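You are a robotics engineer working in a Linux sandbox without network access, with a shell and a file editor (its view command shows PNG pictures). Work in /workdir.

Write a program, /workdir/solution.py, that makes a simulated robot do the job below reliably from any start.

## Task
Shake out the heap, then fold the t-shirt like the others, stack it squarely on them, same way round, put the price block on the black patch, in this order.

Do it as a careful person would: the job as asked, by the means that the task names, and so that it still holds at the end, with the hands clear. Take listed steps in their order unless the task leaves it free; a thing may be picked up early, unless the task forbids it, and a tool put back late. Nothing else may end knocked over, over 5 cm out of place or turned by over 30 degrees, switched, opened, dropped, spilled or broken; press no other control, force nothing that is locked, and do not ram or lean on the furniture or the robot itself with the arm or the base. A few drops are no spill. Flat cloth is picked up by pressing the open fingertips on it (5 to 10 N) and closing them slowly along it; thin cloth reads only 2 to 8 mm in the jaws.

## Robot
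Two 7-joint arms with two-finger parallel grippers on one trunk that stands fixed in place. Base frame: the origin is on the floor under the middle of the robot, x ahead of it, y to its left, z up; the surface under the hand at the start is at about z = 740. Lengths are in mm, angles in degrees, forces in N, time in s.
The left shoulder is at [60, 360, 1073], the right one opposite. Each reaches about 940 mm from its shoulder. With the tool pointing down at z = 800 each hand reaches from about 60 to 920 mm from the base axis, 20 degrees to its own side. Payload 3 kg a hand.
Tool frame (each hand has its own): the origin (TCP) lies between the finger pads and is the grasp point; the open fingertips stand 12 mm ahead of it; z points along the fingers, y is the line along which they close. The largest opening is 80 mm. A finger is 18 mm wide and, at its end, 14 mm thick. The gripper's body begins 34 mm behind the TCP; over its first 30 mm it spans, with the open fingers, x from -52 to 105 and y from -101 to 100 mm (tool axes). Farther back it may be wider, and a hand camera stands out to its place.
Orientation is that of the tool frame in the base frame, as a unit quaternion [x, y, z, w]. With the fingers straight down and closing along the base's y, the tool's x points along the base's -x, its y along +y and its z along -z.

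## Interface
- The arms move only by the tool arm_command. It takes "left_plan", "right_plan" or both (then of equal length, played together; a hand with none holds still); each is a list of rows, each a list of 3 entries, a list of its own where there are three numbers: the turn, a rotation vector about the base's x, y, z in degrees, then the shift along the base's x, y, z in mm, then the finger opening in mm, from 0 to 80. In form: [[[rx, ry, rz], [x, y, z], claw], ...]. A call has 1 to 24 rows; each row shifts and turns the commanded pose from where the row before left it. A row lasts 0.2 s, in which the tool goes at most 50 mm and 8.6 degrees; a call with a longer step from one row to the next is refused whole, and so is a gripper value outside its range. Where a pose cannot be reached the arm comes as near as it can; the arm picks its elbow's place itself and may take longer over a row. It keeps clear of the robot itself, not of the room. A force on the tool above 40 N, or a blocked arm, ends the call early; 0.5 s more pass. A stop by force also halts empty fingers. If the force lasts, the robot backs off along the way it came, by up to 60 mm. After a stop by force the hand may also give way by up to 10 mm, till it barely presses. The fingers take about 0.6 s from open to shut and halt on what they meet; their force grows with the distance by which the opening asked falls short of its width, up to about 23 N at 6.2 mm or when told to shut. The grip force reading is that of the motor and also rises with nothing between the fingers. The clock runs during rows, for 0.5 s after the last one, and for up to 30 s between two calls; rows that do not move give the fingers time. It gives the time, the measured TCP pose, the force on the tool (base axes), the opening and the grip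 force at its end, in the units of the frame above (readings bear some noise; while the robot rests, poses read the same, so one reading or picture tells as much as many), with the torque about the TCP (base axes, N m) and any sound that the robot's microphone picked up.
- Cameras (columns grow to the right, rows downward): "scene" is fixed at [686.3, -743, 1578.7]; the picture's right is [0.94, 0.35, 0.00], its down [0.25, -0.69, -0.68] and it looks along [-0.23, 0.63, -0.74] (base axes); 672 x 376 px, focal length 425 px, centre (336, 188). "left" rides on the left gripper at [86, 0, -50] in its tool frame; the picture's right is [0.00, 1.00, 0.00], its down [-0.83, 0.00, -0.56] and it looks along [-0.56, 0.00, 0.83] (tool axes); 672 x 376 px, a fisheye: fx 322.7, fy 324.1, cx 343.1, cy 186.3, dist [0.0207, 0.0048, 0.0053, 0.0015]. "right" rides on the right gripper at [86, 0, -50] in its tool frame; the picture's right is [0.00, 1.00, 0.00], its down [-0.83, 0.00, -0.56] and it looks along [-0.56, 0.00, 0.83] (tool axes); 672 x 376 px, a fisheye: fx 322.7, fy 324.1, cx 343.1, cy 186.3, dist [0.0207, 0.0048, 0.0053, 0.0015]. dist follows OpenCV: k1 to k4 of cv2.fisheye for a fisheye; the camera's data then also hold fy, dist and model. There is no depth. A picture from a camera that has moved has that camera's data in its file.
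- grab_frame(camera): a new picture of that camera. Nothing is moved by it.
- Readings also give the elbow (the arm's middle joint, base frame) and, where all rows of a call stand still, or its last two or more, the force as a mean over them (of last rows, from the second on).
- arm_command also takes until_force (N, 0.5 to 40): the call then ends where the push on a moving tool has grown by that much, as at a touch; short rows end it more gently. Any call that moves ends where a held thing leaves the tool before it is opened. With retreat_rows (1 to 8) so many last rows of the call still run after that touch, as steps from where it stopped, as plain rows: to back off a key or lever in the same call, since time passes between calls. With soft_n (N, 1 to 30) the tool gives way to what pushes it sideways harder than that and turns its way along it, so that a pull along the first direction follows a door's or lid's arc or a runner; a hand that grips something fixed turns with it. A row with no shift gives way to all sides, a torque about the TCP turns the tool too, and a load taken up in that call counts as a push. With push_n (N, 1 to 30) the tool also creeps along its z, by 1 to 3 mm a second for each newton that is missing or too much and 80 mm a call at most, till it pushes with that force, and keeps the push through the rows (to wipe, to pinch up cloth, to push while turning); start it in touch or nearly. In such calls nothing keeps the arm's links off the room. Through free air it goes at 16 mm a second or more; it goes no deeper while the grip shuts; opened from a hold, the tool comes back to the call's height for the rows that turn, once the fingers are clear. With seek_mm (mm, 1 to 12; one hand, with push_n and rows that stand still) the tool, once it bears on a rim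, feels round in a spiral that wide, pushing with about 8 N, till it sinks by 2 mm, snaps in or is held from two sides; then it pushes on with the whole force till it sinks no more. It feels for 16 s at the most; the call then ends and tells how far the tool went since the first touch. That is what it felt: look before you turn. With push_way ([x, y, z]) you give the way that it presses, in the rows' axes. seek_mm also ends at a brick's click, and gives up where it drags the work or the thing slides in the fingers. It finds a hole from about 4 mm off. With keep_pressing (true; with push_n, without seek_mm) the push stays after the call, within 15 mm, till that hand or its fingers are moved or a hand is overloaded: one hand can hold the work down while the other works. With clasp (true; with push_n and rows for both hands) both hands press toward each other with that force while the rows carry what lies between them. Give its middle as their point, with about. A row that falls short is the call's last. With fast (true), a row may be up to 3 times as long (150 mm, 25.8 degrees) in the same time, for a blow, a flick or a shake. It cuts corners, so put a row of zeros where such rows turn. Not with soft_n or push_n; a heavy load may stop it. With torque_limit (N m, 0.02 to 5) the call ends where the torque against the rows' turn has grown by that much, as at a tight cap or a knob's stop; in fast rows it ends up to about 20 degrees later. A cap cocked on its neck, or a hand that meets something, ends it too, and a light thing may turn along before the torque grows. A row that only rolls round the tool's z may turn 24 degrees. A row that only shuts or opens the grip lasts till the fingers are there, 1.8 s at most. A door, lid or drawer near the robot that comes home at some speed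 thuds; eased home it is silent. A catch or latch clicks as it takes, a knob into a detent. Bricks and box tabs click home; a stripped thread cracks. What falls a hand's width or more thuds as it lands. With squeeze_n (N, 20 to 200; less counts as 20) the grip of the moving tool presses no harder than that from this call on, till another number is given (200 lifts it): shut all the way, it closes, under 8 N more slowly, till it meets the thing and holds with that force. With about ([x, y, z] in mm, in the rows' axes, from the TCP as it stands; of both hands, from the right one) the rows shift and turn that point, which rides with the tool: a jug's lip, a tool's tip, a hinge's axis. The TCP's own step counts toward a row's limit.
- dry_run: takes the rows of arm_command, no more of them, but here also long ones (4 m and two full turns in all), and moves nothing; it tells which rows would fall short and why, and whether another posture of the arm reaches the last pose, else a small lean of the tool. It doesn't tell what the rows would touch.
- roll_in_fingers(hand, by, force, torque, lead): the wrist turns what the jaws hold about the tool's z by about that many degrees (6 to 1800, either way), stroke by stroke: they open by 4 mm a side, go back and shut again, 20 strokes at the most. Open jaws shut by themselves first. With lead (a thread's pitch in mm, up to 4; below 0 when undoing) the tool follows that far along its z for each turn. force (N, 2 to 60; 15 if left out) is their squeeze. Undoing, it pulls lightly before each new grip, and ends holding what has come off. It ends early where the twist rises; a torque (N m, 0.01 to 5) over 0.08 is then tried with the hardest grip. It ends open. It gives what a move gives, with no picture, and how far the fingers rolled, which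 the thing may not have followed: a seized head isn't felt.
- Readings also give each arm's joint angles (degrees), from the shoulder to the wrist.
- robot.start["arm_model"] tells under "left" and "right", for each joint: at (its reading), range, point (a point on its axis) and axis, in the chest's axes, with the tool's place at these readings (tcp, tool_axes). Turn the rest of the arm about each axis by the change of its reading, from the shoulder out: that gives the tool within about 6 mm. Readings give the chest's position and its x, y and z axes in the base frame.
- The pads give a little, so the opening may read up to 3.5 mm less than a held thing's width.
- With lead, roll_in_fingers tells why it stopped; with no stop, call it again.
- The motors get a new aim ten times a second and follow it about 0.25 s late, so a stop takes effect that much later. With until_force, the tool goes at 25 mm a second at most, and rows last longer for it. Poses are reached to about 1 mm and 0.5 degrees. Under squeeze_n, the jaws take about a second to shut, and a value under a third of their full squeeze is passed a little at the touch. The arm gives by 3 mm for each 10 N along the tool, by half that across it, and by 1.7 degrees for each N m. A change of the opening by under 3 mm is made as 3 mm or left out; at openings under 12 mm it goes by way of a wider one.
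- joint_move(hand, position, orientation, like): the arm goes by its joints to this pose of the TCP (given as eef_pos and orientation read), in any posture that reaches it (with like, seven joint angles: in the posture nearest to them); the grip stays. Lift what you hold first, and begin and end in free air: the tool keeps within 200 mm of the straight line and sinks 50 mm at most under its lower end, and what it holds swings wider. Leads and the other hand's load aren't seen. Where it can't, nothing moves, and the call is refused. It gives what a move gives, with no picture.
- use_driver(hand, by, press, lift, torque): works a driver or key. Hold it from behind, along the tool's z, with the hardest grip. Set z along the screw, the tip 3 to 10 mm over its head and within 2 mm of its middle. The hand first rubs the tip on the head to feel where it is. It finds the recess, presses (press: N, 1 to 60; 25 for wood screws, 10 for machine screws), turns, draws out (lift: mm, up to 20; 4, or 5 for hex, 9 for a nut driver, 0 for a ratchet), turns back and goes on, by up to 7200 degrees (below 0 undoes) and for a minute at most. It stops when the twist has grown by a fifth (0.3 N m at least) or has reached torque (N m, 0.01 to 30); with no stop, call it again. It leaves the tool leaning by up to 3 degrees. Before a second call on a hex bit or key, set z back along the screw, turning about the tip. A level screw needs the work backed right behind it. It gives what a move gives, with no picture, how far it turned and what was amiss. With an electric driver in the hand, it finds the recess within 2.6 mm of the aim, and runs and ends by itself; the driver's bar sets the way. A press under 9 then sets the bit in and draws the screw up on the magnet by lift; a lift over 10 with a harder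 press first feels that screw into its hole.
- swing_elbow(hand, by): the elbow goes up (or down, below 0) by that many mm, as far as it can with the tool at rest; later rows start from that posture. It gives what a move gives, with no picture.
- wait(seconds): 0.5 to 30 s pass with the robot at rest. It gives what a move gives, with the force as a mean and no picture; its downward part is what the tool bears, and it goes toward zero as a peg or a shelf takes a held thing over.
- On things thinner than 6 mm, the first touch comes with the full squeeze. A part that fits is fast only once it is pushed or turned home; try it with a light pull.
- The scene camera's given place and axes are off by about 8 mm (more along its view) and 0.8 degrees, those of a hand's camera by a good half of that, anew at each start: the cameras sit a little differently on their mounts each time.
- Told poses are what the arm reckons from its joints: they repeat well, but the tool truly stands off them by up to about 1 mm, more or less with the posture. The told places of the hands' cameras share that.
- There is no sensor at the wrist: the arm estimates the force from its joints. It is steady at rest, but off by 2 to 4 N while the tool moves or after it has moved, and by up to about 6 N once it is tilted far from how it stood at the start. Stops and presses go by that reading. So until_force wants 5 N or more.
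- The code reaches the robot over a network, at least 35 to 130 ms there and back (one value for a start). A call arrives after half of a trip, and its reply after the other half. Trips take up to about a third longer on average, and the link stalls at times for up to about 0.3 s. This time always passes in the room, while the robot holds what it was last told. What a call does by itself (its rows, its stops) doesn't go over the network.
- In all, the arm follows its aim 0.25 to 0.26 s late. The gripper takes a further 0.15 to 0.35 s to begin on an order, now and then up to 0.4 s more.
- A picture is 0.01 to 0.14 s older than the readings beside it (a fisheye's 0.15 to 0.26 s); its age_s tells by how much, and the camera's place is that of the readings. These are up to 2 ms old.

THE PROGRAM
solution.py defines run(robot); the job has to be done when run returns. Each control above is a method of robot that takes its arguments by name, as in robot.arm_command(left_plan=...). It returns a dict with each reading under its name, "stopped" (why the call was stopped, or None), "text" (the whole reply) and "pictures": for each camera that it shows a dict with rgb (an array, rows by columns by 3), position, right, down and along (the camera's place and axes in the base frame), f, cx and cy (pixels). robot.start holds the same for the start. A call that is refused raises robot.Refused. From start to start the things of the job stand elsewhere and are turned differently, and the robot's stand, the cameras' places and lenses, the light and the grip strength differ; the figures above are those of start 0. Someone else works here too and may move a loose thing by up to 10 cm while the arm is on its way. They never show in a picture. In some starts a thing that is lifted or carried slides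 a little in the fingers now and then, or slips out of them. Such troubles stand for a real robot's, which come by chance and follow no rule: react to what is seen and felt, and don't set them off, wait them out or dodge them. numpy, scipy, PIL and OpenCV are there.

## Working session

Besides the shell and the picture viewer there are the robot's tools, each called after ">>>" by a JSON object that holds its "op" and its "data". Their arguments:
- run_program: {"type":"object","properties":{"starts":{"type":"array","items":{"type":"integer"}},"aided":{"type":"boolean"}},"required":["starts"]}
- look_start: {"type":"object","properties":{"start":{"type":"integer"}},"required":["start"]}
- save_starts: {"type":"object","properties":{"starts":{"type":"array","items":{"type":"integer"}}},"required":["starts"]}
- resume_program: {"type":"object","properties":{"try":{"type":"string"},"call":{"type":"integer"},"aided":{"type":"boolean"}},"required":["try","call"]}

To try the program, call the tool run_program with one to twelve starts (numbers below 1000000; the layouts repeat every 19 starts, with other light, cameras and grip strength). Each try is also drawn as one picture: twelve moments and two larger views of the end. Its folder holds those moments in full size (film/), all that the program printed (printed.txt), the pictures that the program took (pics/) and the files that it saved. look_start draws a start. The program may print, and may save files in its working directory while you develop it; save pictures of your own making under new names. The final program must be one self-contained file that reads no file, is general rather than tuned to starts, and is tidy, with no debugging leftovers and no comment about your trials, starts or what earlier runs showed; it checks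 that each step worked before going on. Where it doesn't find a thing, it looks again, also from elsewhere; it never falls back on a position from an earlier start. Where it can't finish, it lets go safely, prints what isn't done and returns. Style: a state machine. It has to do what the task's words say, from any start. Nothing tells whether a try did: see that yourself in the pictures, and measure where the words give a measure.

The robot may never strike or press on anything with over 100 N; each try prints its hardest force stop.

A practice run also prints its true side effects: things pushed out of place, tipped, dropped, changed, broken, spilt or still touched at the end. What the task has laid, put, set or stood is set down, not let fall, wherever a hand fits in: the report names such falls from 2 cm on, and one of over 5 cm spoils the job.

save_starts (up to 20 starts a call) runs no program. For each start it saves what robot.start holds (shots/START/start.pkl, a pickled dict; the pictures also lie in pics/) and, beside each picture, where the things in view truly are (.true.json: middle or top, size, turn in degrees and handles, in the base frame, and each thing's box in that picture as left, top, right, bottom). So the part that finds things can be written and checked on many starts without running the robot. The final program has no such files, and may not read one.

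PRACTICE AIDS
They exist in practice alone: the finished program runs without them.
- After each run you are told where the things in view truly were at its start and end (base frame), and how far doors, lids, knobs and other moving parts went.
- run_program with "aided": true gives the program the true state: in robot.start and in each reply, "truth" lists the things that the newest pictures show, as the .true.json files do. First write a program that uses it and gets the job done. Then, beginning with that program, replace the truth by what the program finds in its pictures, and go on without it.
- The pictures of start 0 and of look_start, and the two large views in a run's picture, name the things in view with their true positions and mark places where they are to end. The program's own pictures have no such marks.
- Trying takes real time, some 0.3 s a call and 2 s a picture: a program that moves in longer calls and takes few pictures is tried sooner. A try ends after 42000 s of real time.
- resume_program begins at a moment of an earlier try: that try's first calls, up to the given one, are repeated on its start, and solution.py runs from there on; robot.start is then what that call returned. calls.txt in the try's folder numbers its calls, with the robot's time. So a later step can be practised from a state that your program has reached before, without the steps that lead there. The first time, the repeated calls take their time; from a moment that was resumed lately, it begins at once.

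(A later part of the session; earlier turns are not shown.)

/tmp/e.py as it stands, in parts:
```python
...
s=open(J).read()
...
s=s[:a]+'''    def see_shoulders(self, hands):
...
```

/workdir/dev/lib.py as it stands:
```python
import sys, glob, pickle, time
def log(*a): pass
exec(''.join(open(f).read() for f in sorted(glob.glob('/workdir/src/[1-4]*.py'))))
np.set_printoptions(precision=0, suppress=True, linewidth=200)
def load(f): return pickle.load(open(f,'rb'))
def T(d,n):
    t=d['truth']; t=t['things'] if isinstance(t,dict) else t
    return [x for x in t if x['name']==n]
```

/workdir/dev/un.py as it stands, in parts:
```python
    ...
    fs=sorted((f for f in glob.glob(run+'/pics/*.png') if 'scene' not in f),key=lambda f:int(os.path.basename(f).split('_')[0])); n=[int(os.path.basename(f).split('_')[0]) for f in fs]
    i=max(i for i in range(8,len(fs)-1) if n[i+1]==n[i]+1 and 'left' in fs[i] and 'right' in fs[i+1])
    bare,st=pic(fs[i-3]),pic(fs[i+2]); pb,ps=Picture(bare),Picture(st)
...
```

```bash
cd /workdir && sed -n 1000,1483p solution.py
```

```text
            points[hand] = self.shirt.point(edge - 12, across)
        return points

    def pinch_side_by_side(self, points, z, opening, splay):
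        """Pinch the far edge of the folded shirt with both hands."""
        shirt = self.shirt
        goals = {hand: Pose(points[hand], shirt.angle - 90 * side, -4 * shirt.ahead - splay[hand] * side * shirt.left, opening)
                 for hand, side in SIDE.items()}
        self.arms.rise(HANDS, 900).to({hand: goal._replace(position=at(goal.position + 70 * SIDE[hand] * shirt.left, 930))
                                       for hand, goal in goals.items()})
        self.pinch(goals, z)

    def lift_packet(self, neck):
        """Lift the folded shirt by its fold. Gives half the hands' distance, and the angle by which it hangs to the left."""
        arms, ends = self.arms, self.far_ends(150)
        fold = Frame((ends[LEFT] + ends[RIGHT]) / 2, heading(ends[LEFT] - ends[RIGHT]) - 90)
        half = norm(ends[LEFT] - fold.origin) + 2
        self.pinch_side_by_side(ends, 755, 40, {**SPLAY, RIGHT: 0})     # the pile is on the right
        bulkier = arms.width(LEFT) - arms.width(RIGHT)                  # it hangs toward the hand that gathers more cloth
        for back, z in ((20, 830), (60, 895), (100, 945), (100, 1020)):
            arms.to(abreast(fold.moved(-back), half, z, 0), 30)
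        arms.go()
        arms.robot.wait(seconds=1)                                      # lets it stop swinging
        aside = self.see_shoulders(fold.moved(-100)) + .45 * fold.local(neck)[1] + 3.5 * bulkier + 1
        return half, np.clip(math.degrees(aside / SHOULDER_DROP), -7, 7)

    def turn_over(self, targets, z, rise, comb):
        """Carry pinched cloth in an arc to level targets, tilting the fingers with it, and let it go there."""
        arms = self.arms
        starts = {hand: arms.aim[hand] for hand in targets}
        onward = {hand: unit(targets[hand] - starts[hand].position[:2]) for hand in targets}
        for share, height in ARC:
            arms.to({hand: Pose(start.position + share * (at(targets[hand], z) - start.position)
                                + (0, 0, height * rise * norm(targets[hand] - start.position[:2]) / 2),
                                lean=start.lean - onward[hand] * share * (18 + start.lean @ onward[hand]))
                     for hand, start in starts.items()}, 35)
        arms.go()
        self.check_hold(targets)
        self.release({hand: at(comb * direction, 0) for hand, direction in onward.items()})

    def release(self, strokes, opening=20):
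        """Open the fingers and stroke the pinched edge flat with them."""
        self.arms.grip(strokes, opening)
        goals = {}
        for hand, stroke in strokes.items():
            onward, lean = unit(stroke[:2]), self.arms.aim[hand].lean
            goals[hand] = Pose(self.arms.position(hand) + stroke, lean=lean - onward * (lean @ onward))
        self.arms.to(goals, 14).shift(strokes, vec(0, 0, 70)).go()

    # -------- moving the board

    def board_is_home(self, within):
        board, home = self.board, self.layout.home
        return norm(board.point(BOARD_MIDDLE) - home.point(BOARD_MIDDLE)) < within and abs(wrap(board.angle - home.angle)) < .65 * within

    def slide_board(self, goal, left_is_free):
        """Push the board by an edge where the right hand can get behind it, or else drag it."""
        board, turn = self.board, wrap(goal.angle - self.board.angle)
        ahead, left = Frame(board.point(BOARD_MIDDLE), board.angle + turn / 2).local(goal.point(BOARD_MIDDLE))
        side, pushing = np.sign(left), None
        if ahead > 2 * abs(left):
            def pushing(frame, clear):
                return upright_on(frame, BOARD[0] - 6 - clear, 0, TABLE_Z + 17)
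        elif abs(left) > abs(ahead) and pushable(board) and pushable(goal) and (left > 0 or left_is_free):
            place = BOARD_MIDDLE + np.clip((400 * turn - side * BOARD[2] * ahead) / left, -60, 60)    # turns it as wanted

            def pushing(frame, clear):
                return Pose(at(frame.point(place, -side * (BOARD[2] + 11 + clear)), TABLE_Z + 17),
                            frame.angle - 90 * side, 18 * side * frame.left, 80)
        poses = between(board, goal)
        path = pushing and [pushing(board, 20)] + [pushing(poses[i], 0) for i in range(len(poses.angle))] + [pushing(goal, 20)]
        self.slides += 1
        if path and all(gap(Frame(pose.position[:2], pose.yaw), OPEN_FINGERS, self.layout.block, BLOCK) > 12 for pose in path):
            self.push_board(path)
        else:
            self.drag_board(goal, -8 * side, gently=ahead > abs(left))
        self.board = goal

    def push_board(self, path):
        arms = self.arms
        self.bring(RIGHT, lifted(path[0], 140))
        arms.to({RIGHT: lifted(path[0], 60)}).to({RIGHT: lifted(path[0], 18)}).to({RIGHT: path[0]}, 5).to({RIGHT: path[1]}, 7)
        for pose in path[2:]:
            arms.to({RIGHT: pose}, 15)
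        arms.to({RIGHT: lifted(path[-1], 125)}).go()

    def drag_board(self, goal, aside, gently):
        """Press both fingertips on the black patch and draw the board along."""
        arms, (force, pace) = self.arms, (15, 10) if gently else (21, 22)
        start, end = (upright_on(frame, PRESS_ON_BOARD, aside, BOARD_Z + 10)._replace(opening=66) for frame in (self.board, goal))
        self.bring(RIGHT, lifted(start, 135))
        arms.to({RIGHT: lifted(start, 55)}).to({RIGHT: lifted(start, 22)}).to({RIGHT: lifted(start, 7)}, 5).to({RIGHT: start}, 2).go()
        arms.grip([RIGHT], 66).grip([RIGHT], 66).grip([RIGHT], 66).go(push_n=15)
        if arms.position(RIGHT)[2] < start.position[2] - 8:
            raise Trouble('the fingers do not bear on the board')
        arms.to({RIGHT: lifted(end, arms.position(RIGHT)[2] - start.position[2])}, pace).go(push_n=force)
        arms.to({RIGHT: lifted(end, 35)}).shift([RIGHT], at(-15 * goal.ahead, 90)).go()

    # -------- moving the price block

    def move_block(self, block, spot, tilts=None):
        """Take the block, by its ends if the stack leaves room for that, and set it down on a spot.

        tilts are those of the fingers at both ends of the way; far enough apart, they roll it onto its next face."""
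        arms, board = self.arms, self.board
        grips = [(jaw_yaw(block.ahead, board.angle), 2 * BLOCK[1]), (jaw_yaw(block.left, board.angle), 2 * BLOCK[2])]
        yaw, width = max(grips, key=lambda grip: min(gap(Frame(block.origin, grip[0]), GRIPPER, board.moved(PILE_ON_BOARD), FOLDED), 15))
        ends = np.array([block.origin, spot.origin])
        first, last = tilts or 2 * [-max(norm(reaching(RIGHT, at(point, 765), UPRIGHT)) for point in ends)]
        off_board = board.distance(BOARD, ends)
        foot, new_foot = np.where(off_board < 0, BOARD_Z, TABLE_Z)
        hold = 29 if 0 <= off_board[0] < 65 else 20     # beside the board, the fingertips stay above it
        new_yaw = spot.angle + (yaw - grips[0][0] if new_foot == TABLE_Z else 0)

        def check_held():
            if abs(arms.width(RIGHT) + 1 - width) > 5:
                raise Trouble('the price block is not in the fingers')
        arms.to({RIGHT: Pose(at(block.origin, 890), yaw, first * way(yaw), 80)}).go()
        if not (self.block_fell or price_shows(arms.picture(RIGHT), at(block.origin, foot + BLOCK_HEIGHT), (20, 0, 0), (0, 20, 0))):
            raise Trouble('the price block has moved')
        arms.to({RIGHT: Pose(at(block.origin, foot + 70))}).go()
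        arms.to({RIGHT: Pose(at(block.origin, foot + hold))}, 5).go(until_force=10)
        if arms.position(RIGHT)[2] > foot + hold + 4:
            raise Trouble('something is in the way of the fingers')
        arms.grip([RIGHT], width - 10).go()
        check_held()
        (ahead, left), z = board.local(ends).T, BOARD_Z + hold + 20
        for point in (block.origin, board.point(ahead.min(), left.max())):      # round the corner of the stack
            arms.to({RIGHT: Pose(at(point, z))}, 15)
        try:
            arms.to({RIGHT: Pose(at(spot.origin, z), new_yaw, last * way(new_yaw))}, 25).shift([RIGHT], vec(0, 0, -5)).go()
            check_held()
        except Trouble:
            self.block_fell = True
            raise
        finally:
            self.layout.block = Frame(arms.position(RIGHT)[:2], spot.angle + 90)
        arms.to({RIGHT: Pose(at(spot.origin, new_foot + hold - 5))}, 3).go(until_force=7)
        arms.grip([RIGHT], 72).shift([RIGHT], vec(0, 0, 90), 30).go()

    # -------- states: finding things and spreading the shirt

    def survey(self):
        arms, pictures = self.arms, []
        shift = 30 * (self.visits[self.survey] - 1) % 120
        for x, lean in ((440 + shift, UPRIGHT), (400 + shift, vec(-25, 0))):
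            arms.to({hand: Pose(vec(x, 250 * SIDE[hand], 1200 - shift), 0, lean, 80) for hand in HANDS}).go()
            pictures += [arms.picture(hand) for hand in HANDS]
        middle = vec(600, -150)
        boards, blocks = ([found for found in (find(picture, middle, 640) for picture in pictures[::-1]) if found]
                          for find in (find_board, find_block))
        self.board = boards[0] if boards else Frame(middle, 0)
        home = self.see_board()
        block = blocks[0] if blocks else self.search(find_block, home.point(0, 150), 300, 'price block')
        heaps = []
        for picture in pictures:
            with suppress(Trouble):
                heaps.append(self.cloth_in(picture, picture.position[:2] + (250, 0), TABLE_Z + 30))
        if not heaps:
            raise Trouble('the heap is not to be seen')
        heap = max(heaps, key=lambda cloth: (cloth.whole, -norm(cloth.centre - cloth.view.picture.position[:2]))).centre
        on_table = [*home.corners(BOARD), home.point(ROOM_BEHIND), block.origin, *(heap + 60 * way(np.arange(0, 360, 90)))]
        self.layout = Layout(find_table(pictures, np.array(on_table)), home, block)
        self.work = self.layout.work_frame()
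        self.shirt = Frame(heap, self.work.angle)
        return self.check_spread

    def check_spread(self):
        """Go on once the shirt lies open, face down, with its hem away from the robot; else choose where to take it."""
        work, cloth = self.work, self.see_cloth(480 if self.cloth else 380)
        self.shirt, overlap = cloth.fit_shirt()
        self.done = 0
        hem, cuffs = cloth.hem(), cloth.cuffs(work.ahead)
        if not hem and overlap > .92:
            hem = self.shirt.moved(_HALF_SHIRT[1, 0]), 2 * _HALF_SHIRT[1, 1]
        if hem and not self.calibrated and self.visits[self.calibrate] < 3:
            return self.calibrate
        hem_away = hem[0].ahead @ work.ahead if hem else 0
        if hem_away > .5:
            if cloth.print_area > 700:
                return self.turn_face_down(hem[0])
            if overlap > .88 and self.layout.folding_margin(self.shirt) > -25:
                self.done, self.tucks = 1, 0
                self.foldings += 1
                return self.next_fold()
        elif cuffs and self.take_both(cuffs, BY_THE_CUFFS):
            return self.shake_out
        if abs(hem_away) > .5 and self.take_both([hem[0].point(0, side * hem[1] / 2) for side in (1, -1)], BY_THE_HEM):
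            return self.shake_out
        return self.take_one()

    def calibrate(self):
        """Look at the flat shirt from several sides, to find out how the hand cameras sit on their mounts."""
        pictures = {hand: [self.look(self.cloth.centre, height, hand, turn * SIDE[hand]) for height, turn in ((400, -60), (340, 55))]
                    for hand in HANDS}
        self.arms.mount_errors, self.calibrated = mount_errors(self.cloth, pictures), True
        return self.check_spread

    def take_both(self, corners, hanging):
        """Share two corners out between the hands, if both are in reach."""
        self.grabs, self.hanging = dict(zip(HANDS, sorted(corners, key=lambda corner: -corner @ self.work.left))), hanging
        return (all(330 < span(hand, corner) < 850 for hand, corner in self.grabs.items())
                and unit(self.grabs[LEFT] - self.grabs[RIGHT]) @ self.work.left > .45 and self.fresh_grabs())

    def take_one(self):
        """Choose a corner that sticks out, best that of a cuff."""
        cloth = self.cloth
        cuffs = cloth.cuff_corners()

        def merit(corner):
            point, bluntness = corner
            is_cuff = any(norm(point - cuff) < 5 for cuff in cuffs)
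            reach = span(nearer_hand(point), point)
            return (norm(point - cloth.centre) - 200 * bluntness + 50 * is_cuff - 3 * max(0, reach - 800, 330 - reach)
                    - 3 * max(0, 15 - self.layout.on_table(point)))
        for point, _ in sorted(cloth.corners(.5), key=merit, reverse=True):
            self.grabs = {LEFT if 330 < span(LEFT, point) < 830 else RIGHT: point}
            if self.fresh_grabs():
                return self.draw_out
        raise Trouble('the shirt shows no corner to take')

    def fresh_grabs(self):
        """Whether the chosen corners have not been missed too often."""
        return all(sum(norm(corner - missed) < 15 for missed in self.misses) < 2 for corner in self.grabs.values())

    def turn_face_down(self, hem):
        """The shirt lies face up: have one hand draw it out by the cuff on the other hand's side."""
        cuffs = {hand: self.cloth.tip(-SIDE[hand] * hem.left - .4 * hem.ahead) for hand in HANDS}
        hand = min(HANDS, key=lambda hand: span(hand, cuffs[hand]))
        self.grabs = {hand: cuffs[hand]}
        return self.draw_out if self.fresh_grabs() else self.take_one()

    def draw_out(self):
        """Draw the shirt out by one corner, take its far end with the other hand, and shake it."""
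        arms, work, [(hand, corner)] = self.arms, self.work, self.grabs.items()
        other, side = OTHER[hand], SIDE[hand]
        self.misses.append(corner)
        inward = self.cloth.inward(corner)
        self.pinch_edge(hand, corner + 10 * inward, inward)
        arms.to({hand: Pose(at(corner * .8 + work.point(20, -130 * side) * .2, 980), lean=UPRIGHT)})
        free = self.layout.in_the_open(work.moved(20, -125 * side), 25)
        for point, z in ((free.point(0, 25 * side), 1080), (free.point(0, 25 * side), 1230), (free.point(0, -25 * side), 1190),
                         (work.point(20, -70 * side), 1080), (work.point(20, 210 * side), 830), (work.point(20, 270 * side), 790)):
            arms.to({hand: Pose(at(point, z), work.angle - 50 * side, UPRIGHT)})
        arms.to({other: looking(other, work.point(20, -130 * side), 350, self.layout)}).go()
        self.shirt = work
        self.check_hold([hand])
        self.cloth = self.cloth_in(arms.picture(other), work.origin)
        tip = self.cloth.tip(-work.left * side)
        if not 260 < norm(tip - arms.position(hand)[:2]) < 500:
            raise Trouble('the shirt is not drawn out')
        self.pinch({other: self.corner_pose(tip, work.angle + 45 * side)})
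        return self.shake_and_lay(BY_THE_CUFFS)

    def shake_out(self):
        """Take the shirt by two corners and shake it."""
        work = self.work
        goals = {hand: self.corner_pose(corner, work.angle - 30 * SIDE[hand]) for hand, corner in self.grabs.items()}
        self.misses += self.grabs.values()
        self.arms.to({hand: goal._replace(position=at(goal.position + SIDE[hand] * 50 * work.left, 950)) for hand, goal in goals.items()})
        self.pinch(goals)
        return self.shake_and_lay(self.hanging)

    def shake_and_lay(self, hanging):
        """Stretch the cloth between the hands, shake it, and lay it by drawing it over the table."""
        arms, work, (length, end) = self.arms, self.work, hanging
        across = (arms.position(LEFT) - arms.position(RIGHT))[:2]
        turn, half, onward = wrap(work.angle + 90 - heading(across)), norm(across) / 2, np.sign(end)
        yaws = {hand: work.angle + side * np.clip(side * (arms.aim[hand].yaw + turn - work.angle), -90, 45) for hand, side in SIDE.items()}

        def both(frame, z):
            return {hand: Pose(at(frame.point(0, side * half), z), yaws[hand], UPRIGHT) for hand, side in SIDE.items()}
        top, free = TABLE_Z + length + 12, self.layout.in_the_open(work, half)
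        self.shirt, self.misses = work, []
        arms.rise(HANDS, 900).to(both(free, 1060)).to(both(free, top + 50)).go()
        self.check_hold(HANDS)
        for _ in range(2):
            arms.to(both(free, top + 120), 140).grip(HANDS, 0).to(both(free, top + 40), 140).grip(HANDS, 0)
        arms.go(fast=True)
        self.check_hold(HANDS)
        for back, z in ((length + 35, top + 10), (length - 15, top - 80), (70, 800), (0, 768)):
            arms.to(both(work.moved(end - onward * back), z))
        arms.go()
        self.release({hand: at(12 * onward * work.ahead, 7) for hand in HANDS}, 40)
        return self.check_spread

    # -------- states: folding

    def check_sides(self):
        cloth = self.see_cloth(470, TABLE_Z + 6)
        moved = norm(cloth.fit_collar(self.shirt).origin - self.shirt.origin)
        return self.next_fold() if moved < 45 and self.tucks < 9 else self.check_spread

    def next_fold(self):
        """Choose what still has to be turned in: first the corners of the hem, then the sleeves."""
        self.tucks += 1
        ahead, left = self.shirt.local(self.cloth.points).T
        for state, part, widest in ((self.fold_corner, ahead > ahead.max() - 40, 112), (self.fold_sleeve, ahead < 15, 128)):
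            for side in (1, -1):
                if (side * left[part]).max() > widest:
                    self.side = side
                    return state
        return self.check_strip

    def fold_corner(self):
        """Turn a corner of the hem over the back. Only its very edge is taken, or the cloth would pleat."""
        shirt, side = self.shirt, self.side
        points = shirt.local(self.cloth.points) * (1, side)
        far, wide = points[norm(points - points[np.argmax(points.sum(1))]) < 25].max(0)
        point = shirt.point(far - 11, side * (wide - 6))
        hand = nearer_hand(point)
        self.pinch_edge(hand, point, -side * shirt.left)
        self.turn_over({hand: shirt.point(HEM_TARGET[0], side * HEM_TARGET[1])}, 764, .75, 18)
        return self.check_sides

    def fold_sleeve(self):
        """Turn a sleeve over the back, which takes the side of the shirt along."""
        cloth, side = self.cloth, self.side
        shirt, hand = cloth.fit_collar(self.shirt), LEFT if side > 0 else RIGHT
        ahead, left = shirt.local(cloth.points).T
        tip = cloth.points[np.argmax(np.where(ahead < 15, side * left - .3 * ahead, -1e3))]
        self.pinch_edge(hand, tip + 10 * cloth.inward(tip), -side * shirt.left)
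        ahead, left = shirt.local(self.arms.position(hand)[:2])
        self.turn_over({hand: shirt.point(ahead - SLEEVE_SHIFT, 2 * SLEEVE_FOLD * side - left)}, 767, .9, 28)
        return self.check_sides

    def check_strip(self):
        """Go on if the sides lie straight and as wide as the pile, with the collar in the middle."""
        cloth = self.cloth
        self.shirt, width = cloth.fit_strip(self.shirt)
        ahead, left = self.shirt.local(cloth.points).T
        collar_aside = abs(self.shirt.local(cloth.fit_collar(self.shirt).origin)[1])
        hem_width = np.ptp(cloth.sides(self.shirt, ahead.max() - 30))
        in_size = abs(width - 173) < 17 + self.slack() and 140 < ahead.max() < 225
        straight = np.abs(left).max() < 110 and hem_width > 110 and collar_aside < 14 + self.slack()
        return self.fold_half if in_size and straight else self.check_spread

    def fold_half(self):
        """Bring the hem up to the collar."""
        shirt, ends = self.shirt, self.far_ends(112)
        half = norm(ends[LEFT] - ends[RIGHT]) / 2
        self.pinch_side_by_side(ends, 753, 36, {LEFT: 15, RIGHT: 15})
        self.turn_over({hand: shirt.point(-149, side * half) for hand, side in SIDE.items()}, 772, .85, 28)
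        self.shirt = shirt.moved(-95)
        return self.check_packet

    def check_packet(self):
        if not self.see_packet():
            return self.check_spread if self.board_is_home(30) else self.take_off
        self.done, self.slides = 2, 0
        if not self.visits[self.fetch_board]:
            self.layout.home = self.see_board()
        self.see_block()
        return self.fetch_board

    # -------- states: stacking

    def fetch_board(self):
        """Slide the board, stop by stop, to where both hands reach the pile."""
        self.see_board()
        margin = self.layout.stacking_margin(self.board, self.shirt)
        if margin > 3 - 3 * self.slides:
            return self.stack
        if self.layout.block_is_in_the_way(self.board, self.shirt) and self.visits[self.clear_way] < 4:
            return self.clear_way
        self.slide_board(self.layout.toward_stand(self.board, self.shirt), False)
        return self.fetch_board

    def clear_way(self):
        """Set the block back where it stood."""
        self.move_block(self.see_block(), self.layout.block_home)
        self.see_block()
        return self.fetch_board

    def stack(self):
        """Lift the folded shirt by its fold with both hands, and draw it onto the pile from beyond."""
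        arms = self.arms
        self.bare_pile = self.see_pile(PILE_Z - 12)
        self.pile = bounding_frame(self.bare_pile.points, self.board.angle)[0]
        packet = self.see_packet()
        if not packet:
            return self.take_off
        length, neck = packet
        half, skew = self.lift_packet(neck)
        end = LAY_END - length / 2
        course = self.pile.moved(end, 0, -skew).moved(-end)
        beyond = 120 + min(0, *(910 - span(hand, course.point(120, side * half)) for hand, side in SIDE.items()))
        arms.to(abreast(course.moved(40), half, 1025, 15), 30).to(abreast(course.moved(beyond), half, 1015, 30), 20).go()
        self.check_hold(HANDS)
        for ahead, z, tilt in ((beyond, 965, 30), (60, 918, 25), (0, 872, 19), (-55, 832, 14), (end, 814, 12)):
            arms.to(abreast(course.moved(ahead), half, z, tilt), 20)
        arms.go()
        self.release({hand: at(-15 * course.ahead, 8) for hand in HANDS})
        return self.check_stack

    def find_packet(self):
        """Stacking broke off: go on from where the shirt lies now."""
        if self.bare_pile and not self.see_pile(PILE_Z - 12).prints_alike(self.bare_pile):
            return self.check_stack
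        return self.check_packet if self.troubles[self.stack] % 2 else self.take_off

    def check_stack(self):
        """Go on if the shirt is neat and flush with the pile, with collar and print where the others have them."""
        cloth, pile = self.see_pile(PILE_Z + 4), self.pile
        own, _, width = bounding_frame(cloth.points, pile.angle)
        sticking_out = width / 2 - np.median(np.abs([cloth.sides(own, ahead) for ahead in range(-70, 71, 10)]), axis=0).min()
        overhang = (np.abs(pile.local(cloth.points)) - FOLDED[1:]).max()
        print_at = pile.local(cloth.view.xy[cloth.print].mean(0)) if cloth.print_area > 1200 else vec(999, 999)
        neck_at = pile.local(cloth.neck(pile.moved(turn=180)))
        excess = max(width - 2 * FOLDED[2] - 20, sticking_out - 12, overhang - 15,
                     np.abs(neck_at - NECK_ON_PILE).max() - 15, np.abs(print_at - PRINT_ON_PILE).max() - 20)
        if excess > self.slack():
            return self.take_off
        if excess > 0:
            print(f'Folded {self.foldings} times, the shirt is left {excess:.0f} mm less neat than aimed for')
        self.done, self.slides = 3, 0
        return self.return_board

    def take_off(self):
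        """Carry a badly laid shirt back to the work place, to begin again."""
        arms, work = self.arms, self.work
        point = self.see_board().point(PILE_ON_BOARD)
        with suppress(Trouble):
            between_them = (point + work.origin) / 2
            cloth = self.cloth_in(self.look(between_them, 520, RIGHT), between_them)
            point = cloth.view.xy[np.unravel_index(np.argmax(ndi.distance_transform_edt(cloth.mask)), cloth.mask.shape)]
        self.done, self.slides, self.shirt = 0, 0, work
        self.bring(RIGHT, Pose(at(point, 870), bearing(RIGHT, point) + 90, UPRIGHT, 56)).go()
        arms.to({RIGHT: Pose(at(point, 752))}, 4).go(until_force=8)
        arms.grip([RIGHT], 36).grip([RIGHT], 18).grip([RIGHT], 0).go(push_n=8)
        arms.to({RIGHT: Pose(at(point, 1060))}).go()
        self.check_hold([RIGHT])
        for z in (1060, 850, 795):
            arms.to({RIGHT: Pose(at(work.point(-30, 50), z))})
        arms.grip([RIGHT], 60).go()
        return self.return_board

    def return_board(self):
        self.see_board()
        if not self.board_is_home(min(20 + 2 * self.slides, 36)):
            self.slide_board(self.layout.route(self.board, self.layout.home, None)[0], True)
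            return self.return_board
        return None if self.given_up else self.place_block if self.done == 3 else self.check_spread

    # -------- states: the price block

    def place_block(self):
        if self.block_fell:
            return self.right_block
        self.move_block(self.see_block(), self.board.moved(-3))
        return self.check_block

    def right_block(self):
        """The block has left the fingers: take it to a free spot, and roll it till the price shows on top and in front."""
        block, spot = self.see_block(), Frame(self.work.point(0, -170), (self.work.angle + self.board.angle) / 2)
        if norm(block.origin - spot.origin) > 40:
            self.move_block(block, spot)
            return self.right_block
        facing = Frame(block.origin, jaw_yaw(block.ahead, spot.angle))
        self.arms.to({RIGHT: Pose(at(facing.point(-60), 870), facing.angle, UPRIGHT)}).go()
        picture, along = self.arms.picture(RIGHT), at(20 * facing.left, 0)
        on_top = price_shows(picture, at(facing.origin, TABLE_Z + BLOCK_HEIGHT), along, at(8 * facing.ahead, 0))
        in_front = price_shows(picture, at(facing.point(-BLOCK[2]), TABLE_Z + BLOCK_HEIGHT / 2), along, vec(0, 0, 8))
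        if on_top and (in_front or self.visits[self.right_block] > 8):
            self.block_fell = False
            return self.place_block
        self.move_block(block, spot, ROLL_TILTS[::-1] if in_front else ROLL_TILTS)
        return self.right_block

    def check_block(self):
        block = self.see_block()
        self.board = find_board(self.picture, self.board.origin) or self.board
        if max(self.board.distance(PATCH, corner) for corner in block.corners(BLOCK)) > 3:
            return self.place_block if self.board.distance(BOARD, block.origin) < 15 else self.return_board
        self.done = 4
        return None

    def park(self):
        self.arms.rise(HANDS, 880).to({hand: self.resting(hand) for hand in HANDS}).go()


def run(robot):
    job = Job(robot)
    job.run(job.survey)
```

```bash
cd /workdir && sed -i 's/n\[i+1\]==n\[i\]+1/n[i+1]-n[i]<=2/' dev/un.py && python3 dev/un.py 056; md5sum solution.py
```

```text
228 691_right.png pile 188 171 stack from [-101.  -94.] to [101.  98.] neck [87.  1.] print [-55.   2.] pile print [-52.  -4.]
229 242_right.png pile 186 169 stack from [-96. -90.] to [101.  93.] neck [82.  9.] print [-57.   4.] pile print [-53.  -4.]
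230 255_right.png pile 181 166 stack from [-97. -94.] to [97. 97.] neck [84.  2.] print [-55.   0.] pile print [-51.  -4.]
231 242_right.png pile 193 175 stack from [-104.  -97.] to [105. 100.] neck [91. -1.] print [-52.   2.] pile print [-55.  -2.]
232 274_right.png pile 182 165 stack from [-95. -96.] to [102.  87.] neck [88. -7.] print [-50.   1.] pile print [-53.  -2.]
233 247_right.png pile 193 176 stack from [-101. -106.] to [102.  93.] neck [92. -4.] print [-50.   4.] pile print [-56.  -3.]
234 829_right.png pile 188 171 stack from [-103. -105.] to [105.  98.] neck [90.  1.] print [-50.   2.] pile print [-52.  -3.]
235 216_right.png pile 182 166 stack from [-93. -92.] to [98. 99.] neck [82.  8.] print [-46.  10.] pile print [-50.  -3.]
236 246_right.png pile 185 169 stack from [-102.  -91.] to [101.  93.] neck [86.  1.] print [-54.   7.] pile print [-53.  -2.]
237 562_right.png pile 190 173 stack from [-104. -101.] to [ 99. 101.] neck [85.  1.] print [-60.   3.] pile print [-55.  -4.]
238 377_right.png pile 187 170 stack from [-104. -100.] to [100.  94.] neck [89. -6.] print [-46.   7.] pile print [-54.  -3.]
239 229_right.png pile 189 173 stack from [ -96. -104.] to [109.  92.] neck [96. -2.] print [-48.   6.] pile print [-52.  -3.]
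53c990492cce448783622652542cfa83  solution.py
```

View /tmp/stacks.png

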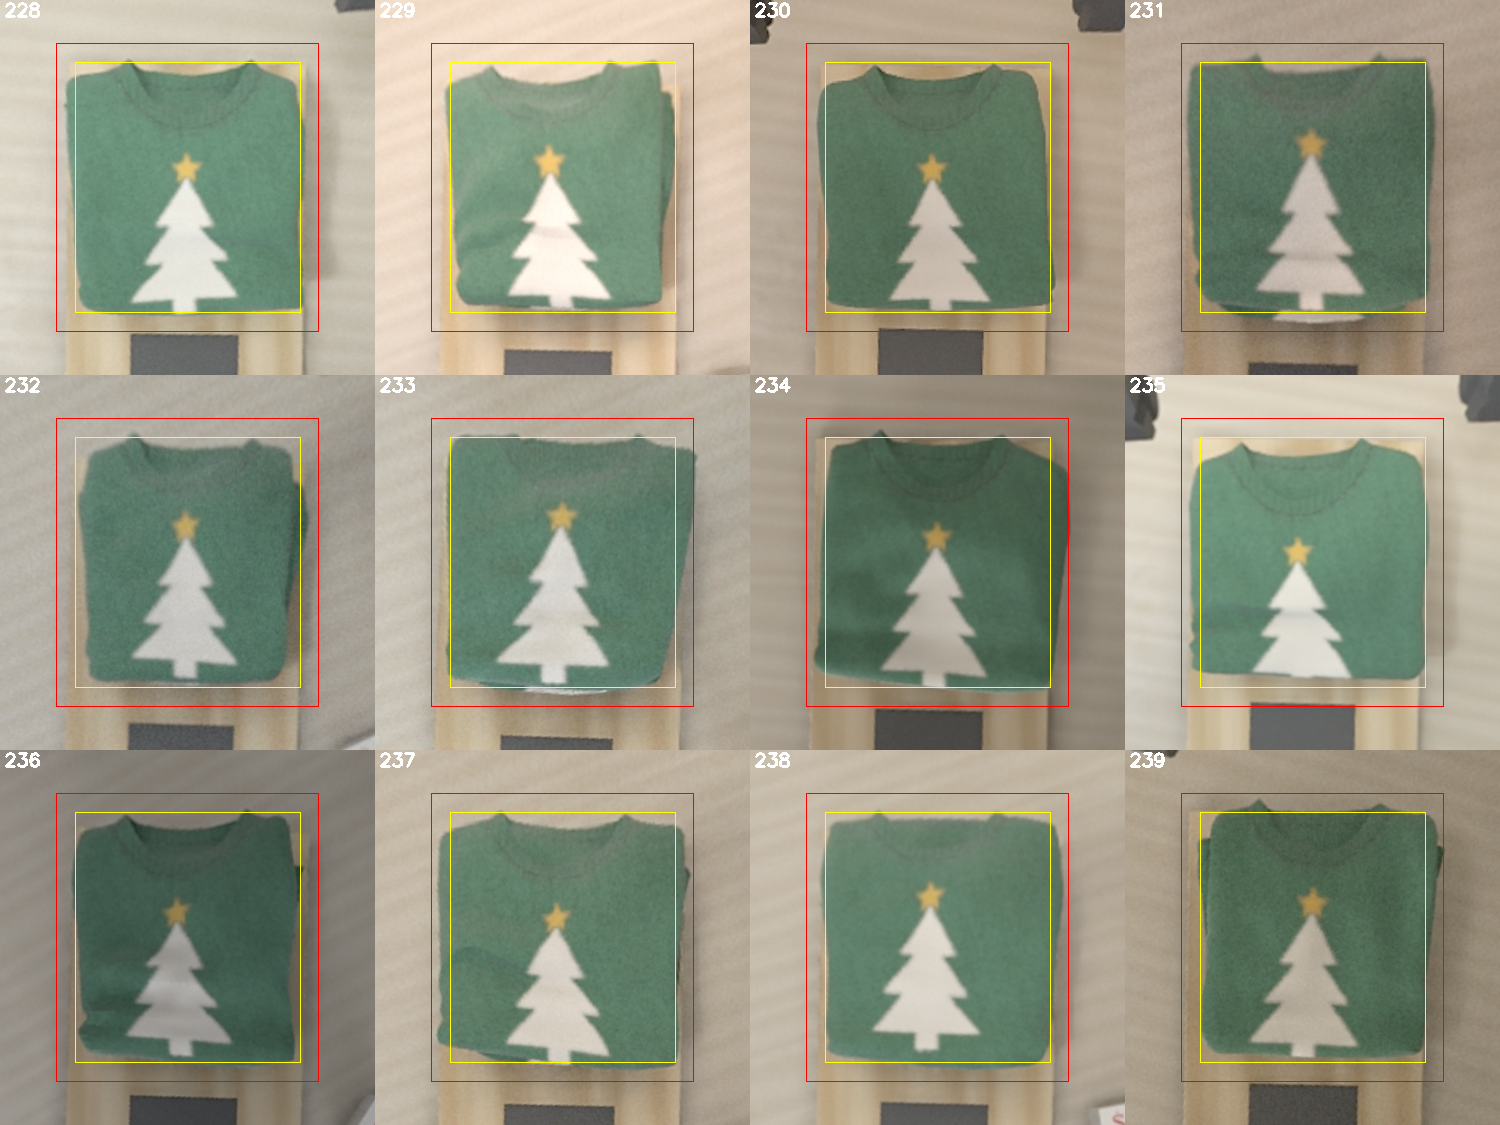

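View /tmp/ends.png

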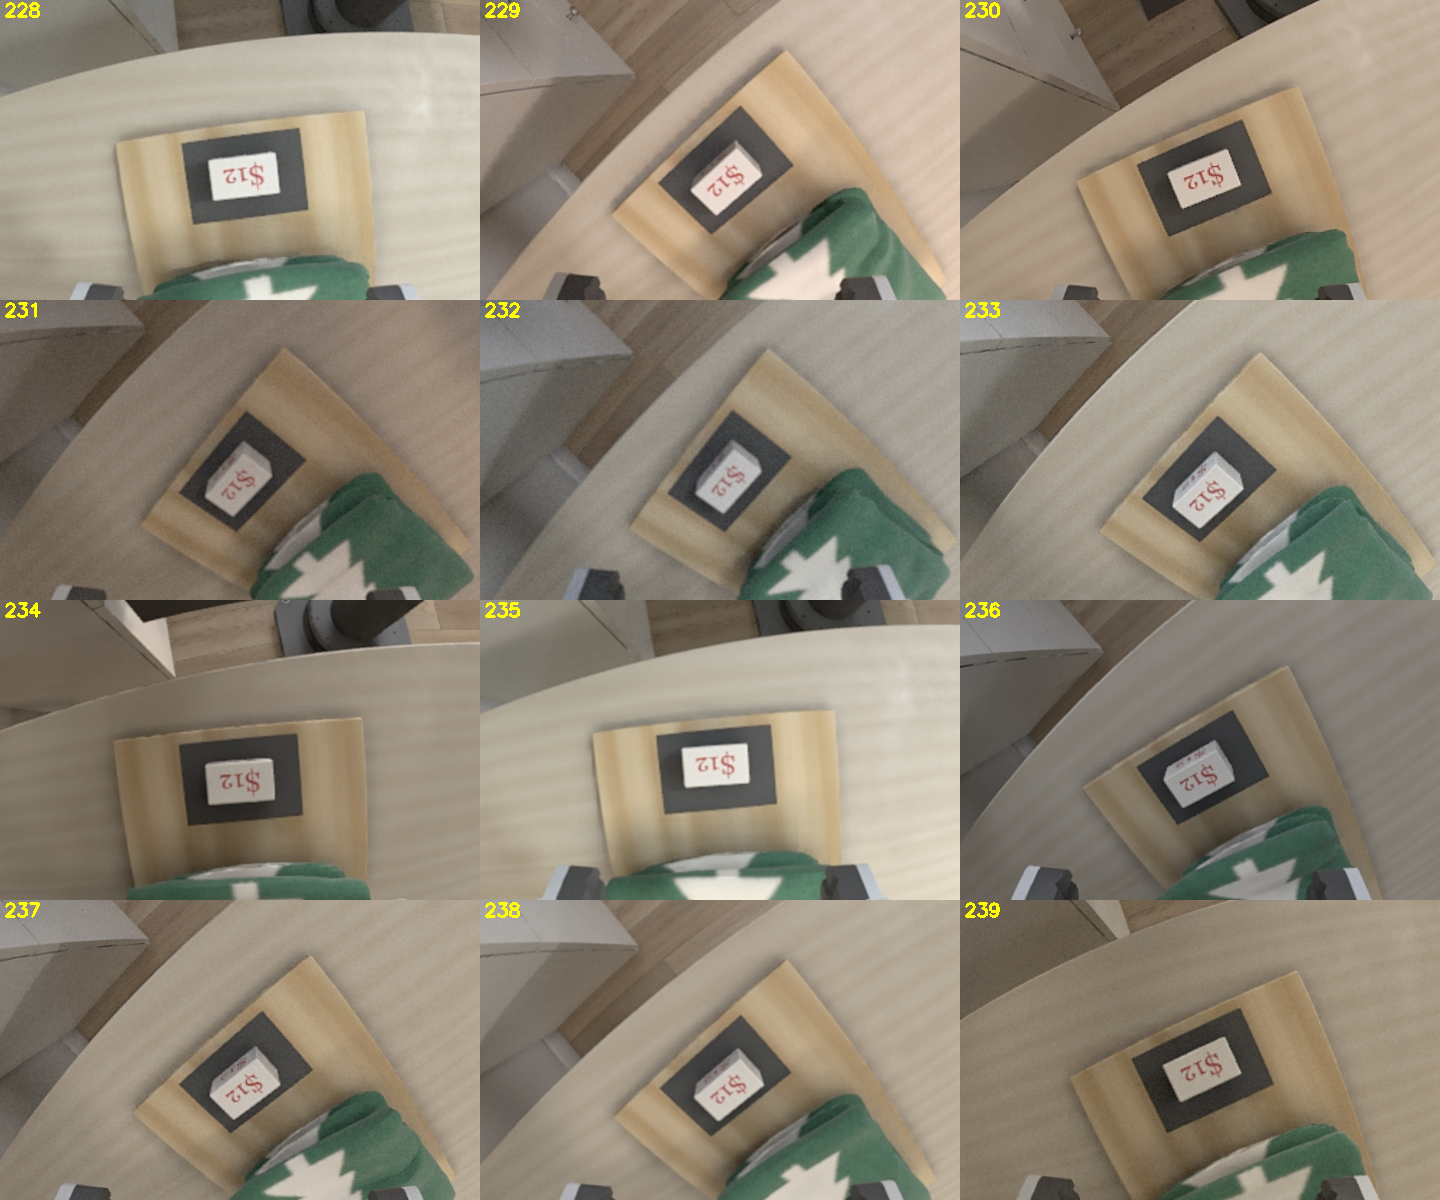

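```bash
cd /workdir && cat dev/all.py; for s in 228 234 237 238; do python3 dev/all.py 056_start$s 14 1000 >/dev/null 2>&1; cp /tmp/all.png /tmp/all_$s.png; python3 -c "
from PIL import Image; print(Image.open('/tmp/all_$s.png').size)"; done
```

```text
import sys,glob,os,numpy as np,cv2,json
from PIL import Image
T=[]
for f in sorted(glob.glob(f'/workdir/runs/{sys.argv[1]}/pics/*.png')):
    n=int(os.path.basename(f).split('_')[0]); j=json.load(open(f[:-4]+'.json'))
    if not int(sys.argv[2])<=n<=int(sys.argv[3]) or j['position'][2]<1000: continue
    im=np.array(Image.open(f).convert('RGB'))[10:330,170:510][::-1,::-1]; im=cv2.resize((255*(im/255.)**.65).astype('u1'),(170,160),interpolation=cv2.INTER_AREA); cv2.putText(im,os.path.basename(f)[:5],(2,12),0,.45,(255,255,0),1); T.append(im)
c=9
while len(T)%c: T.append(0*T[0])
Image.fromarray(np.vstack([np.hstack(T[k:k+c]) for k in range(0,len(T),c)])).save('/tmp/all.png')
(1530, 1280)
(1530, 1760)
(1530, 1280)
(1530, 960)
```

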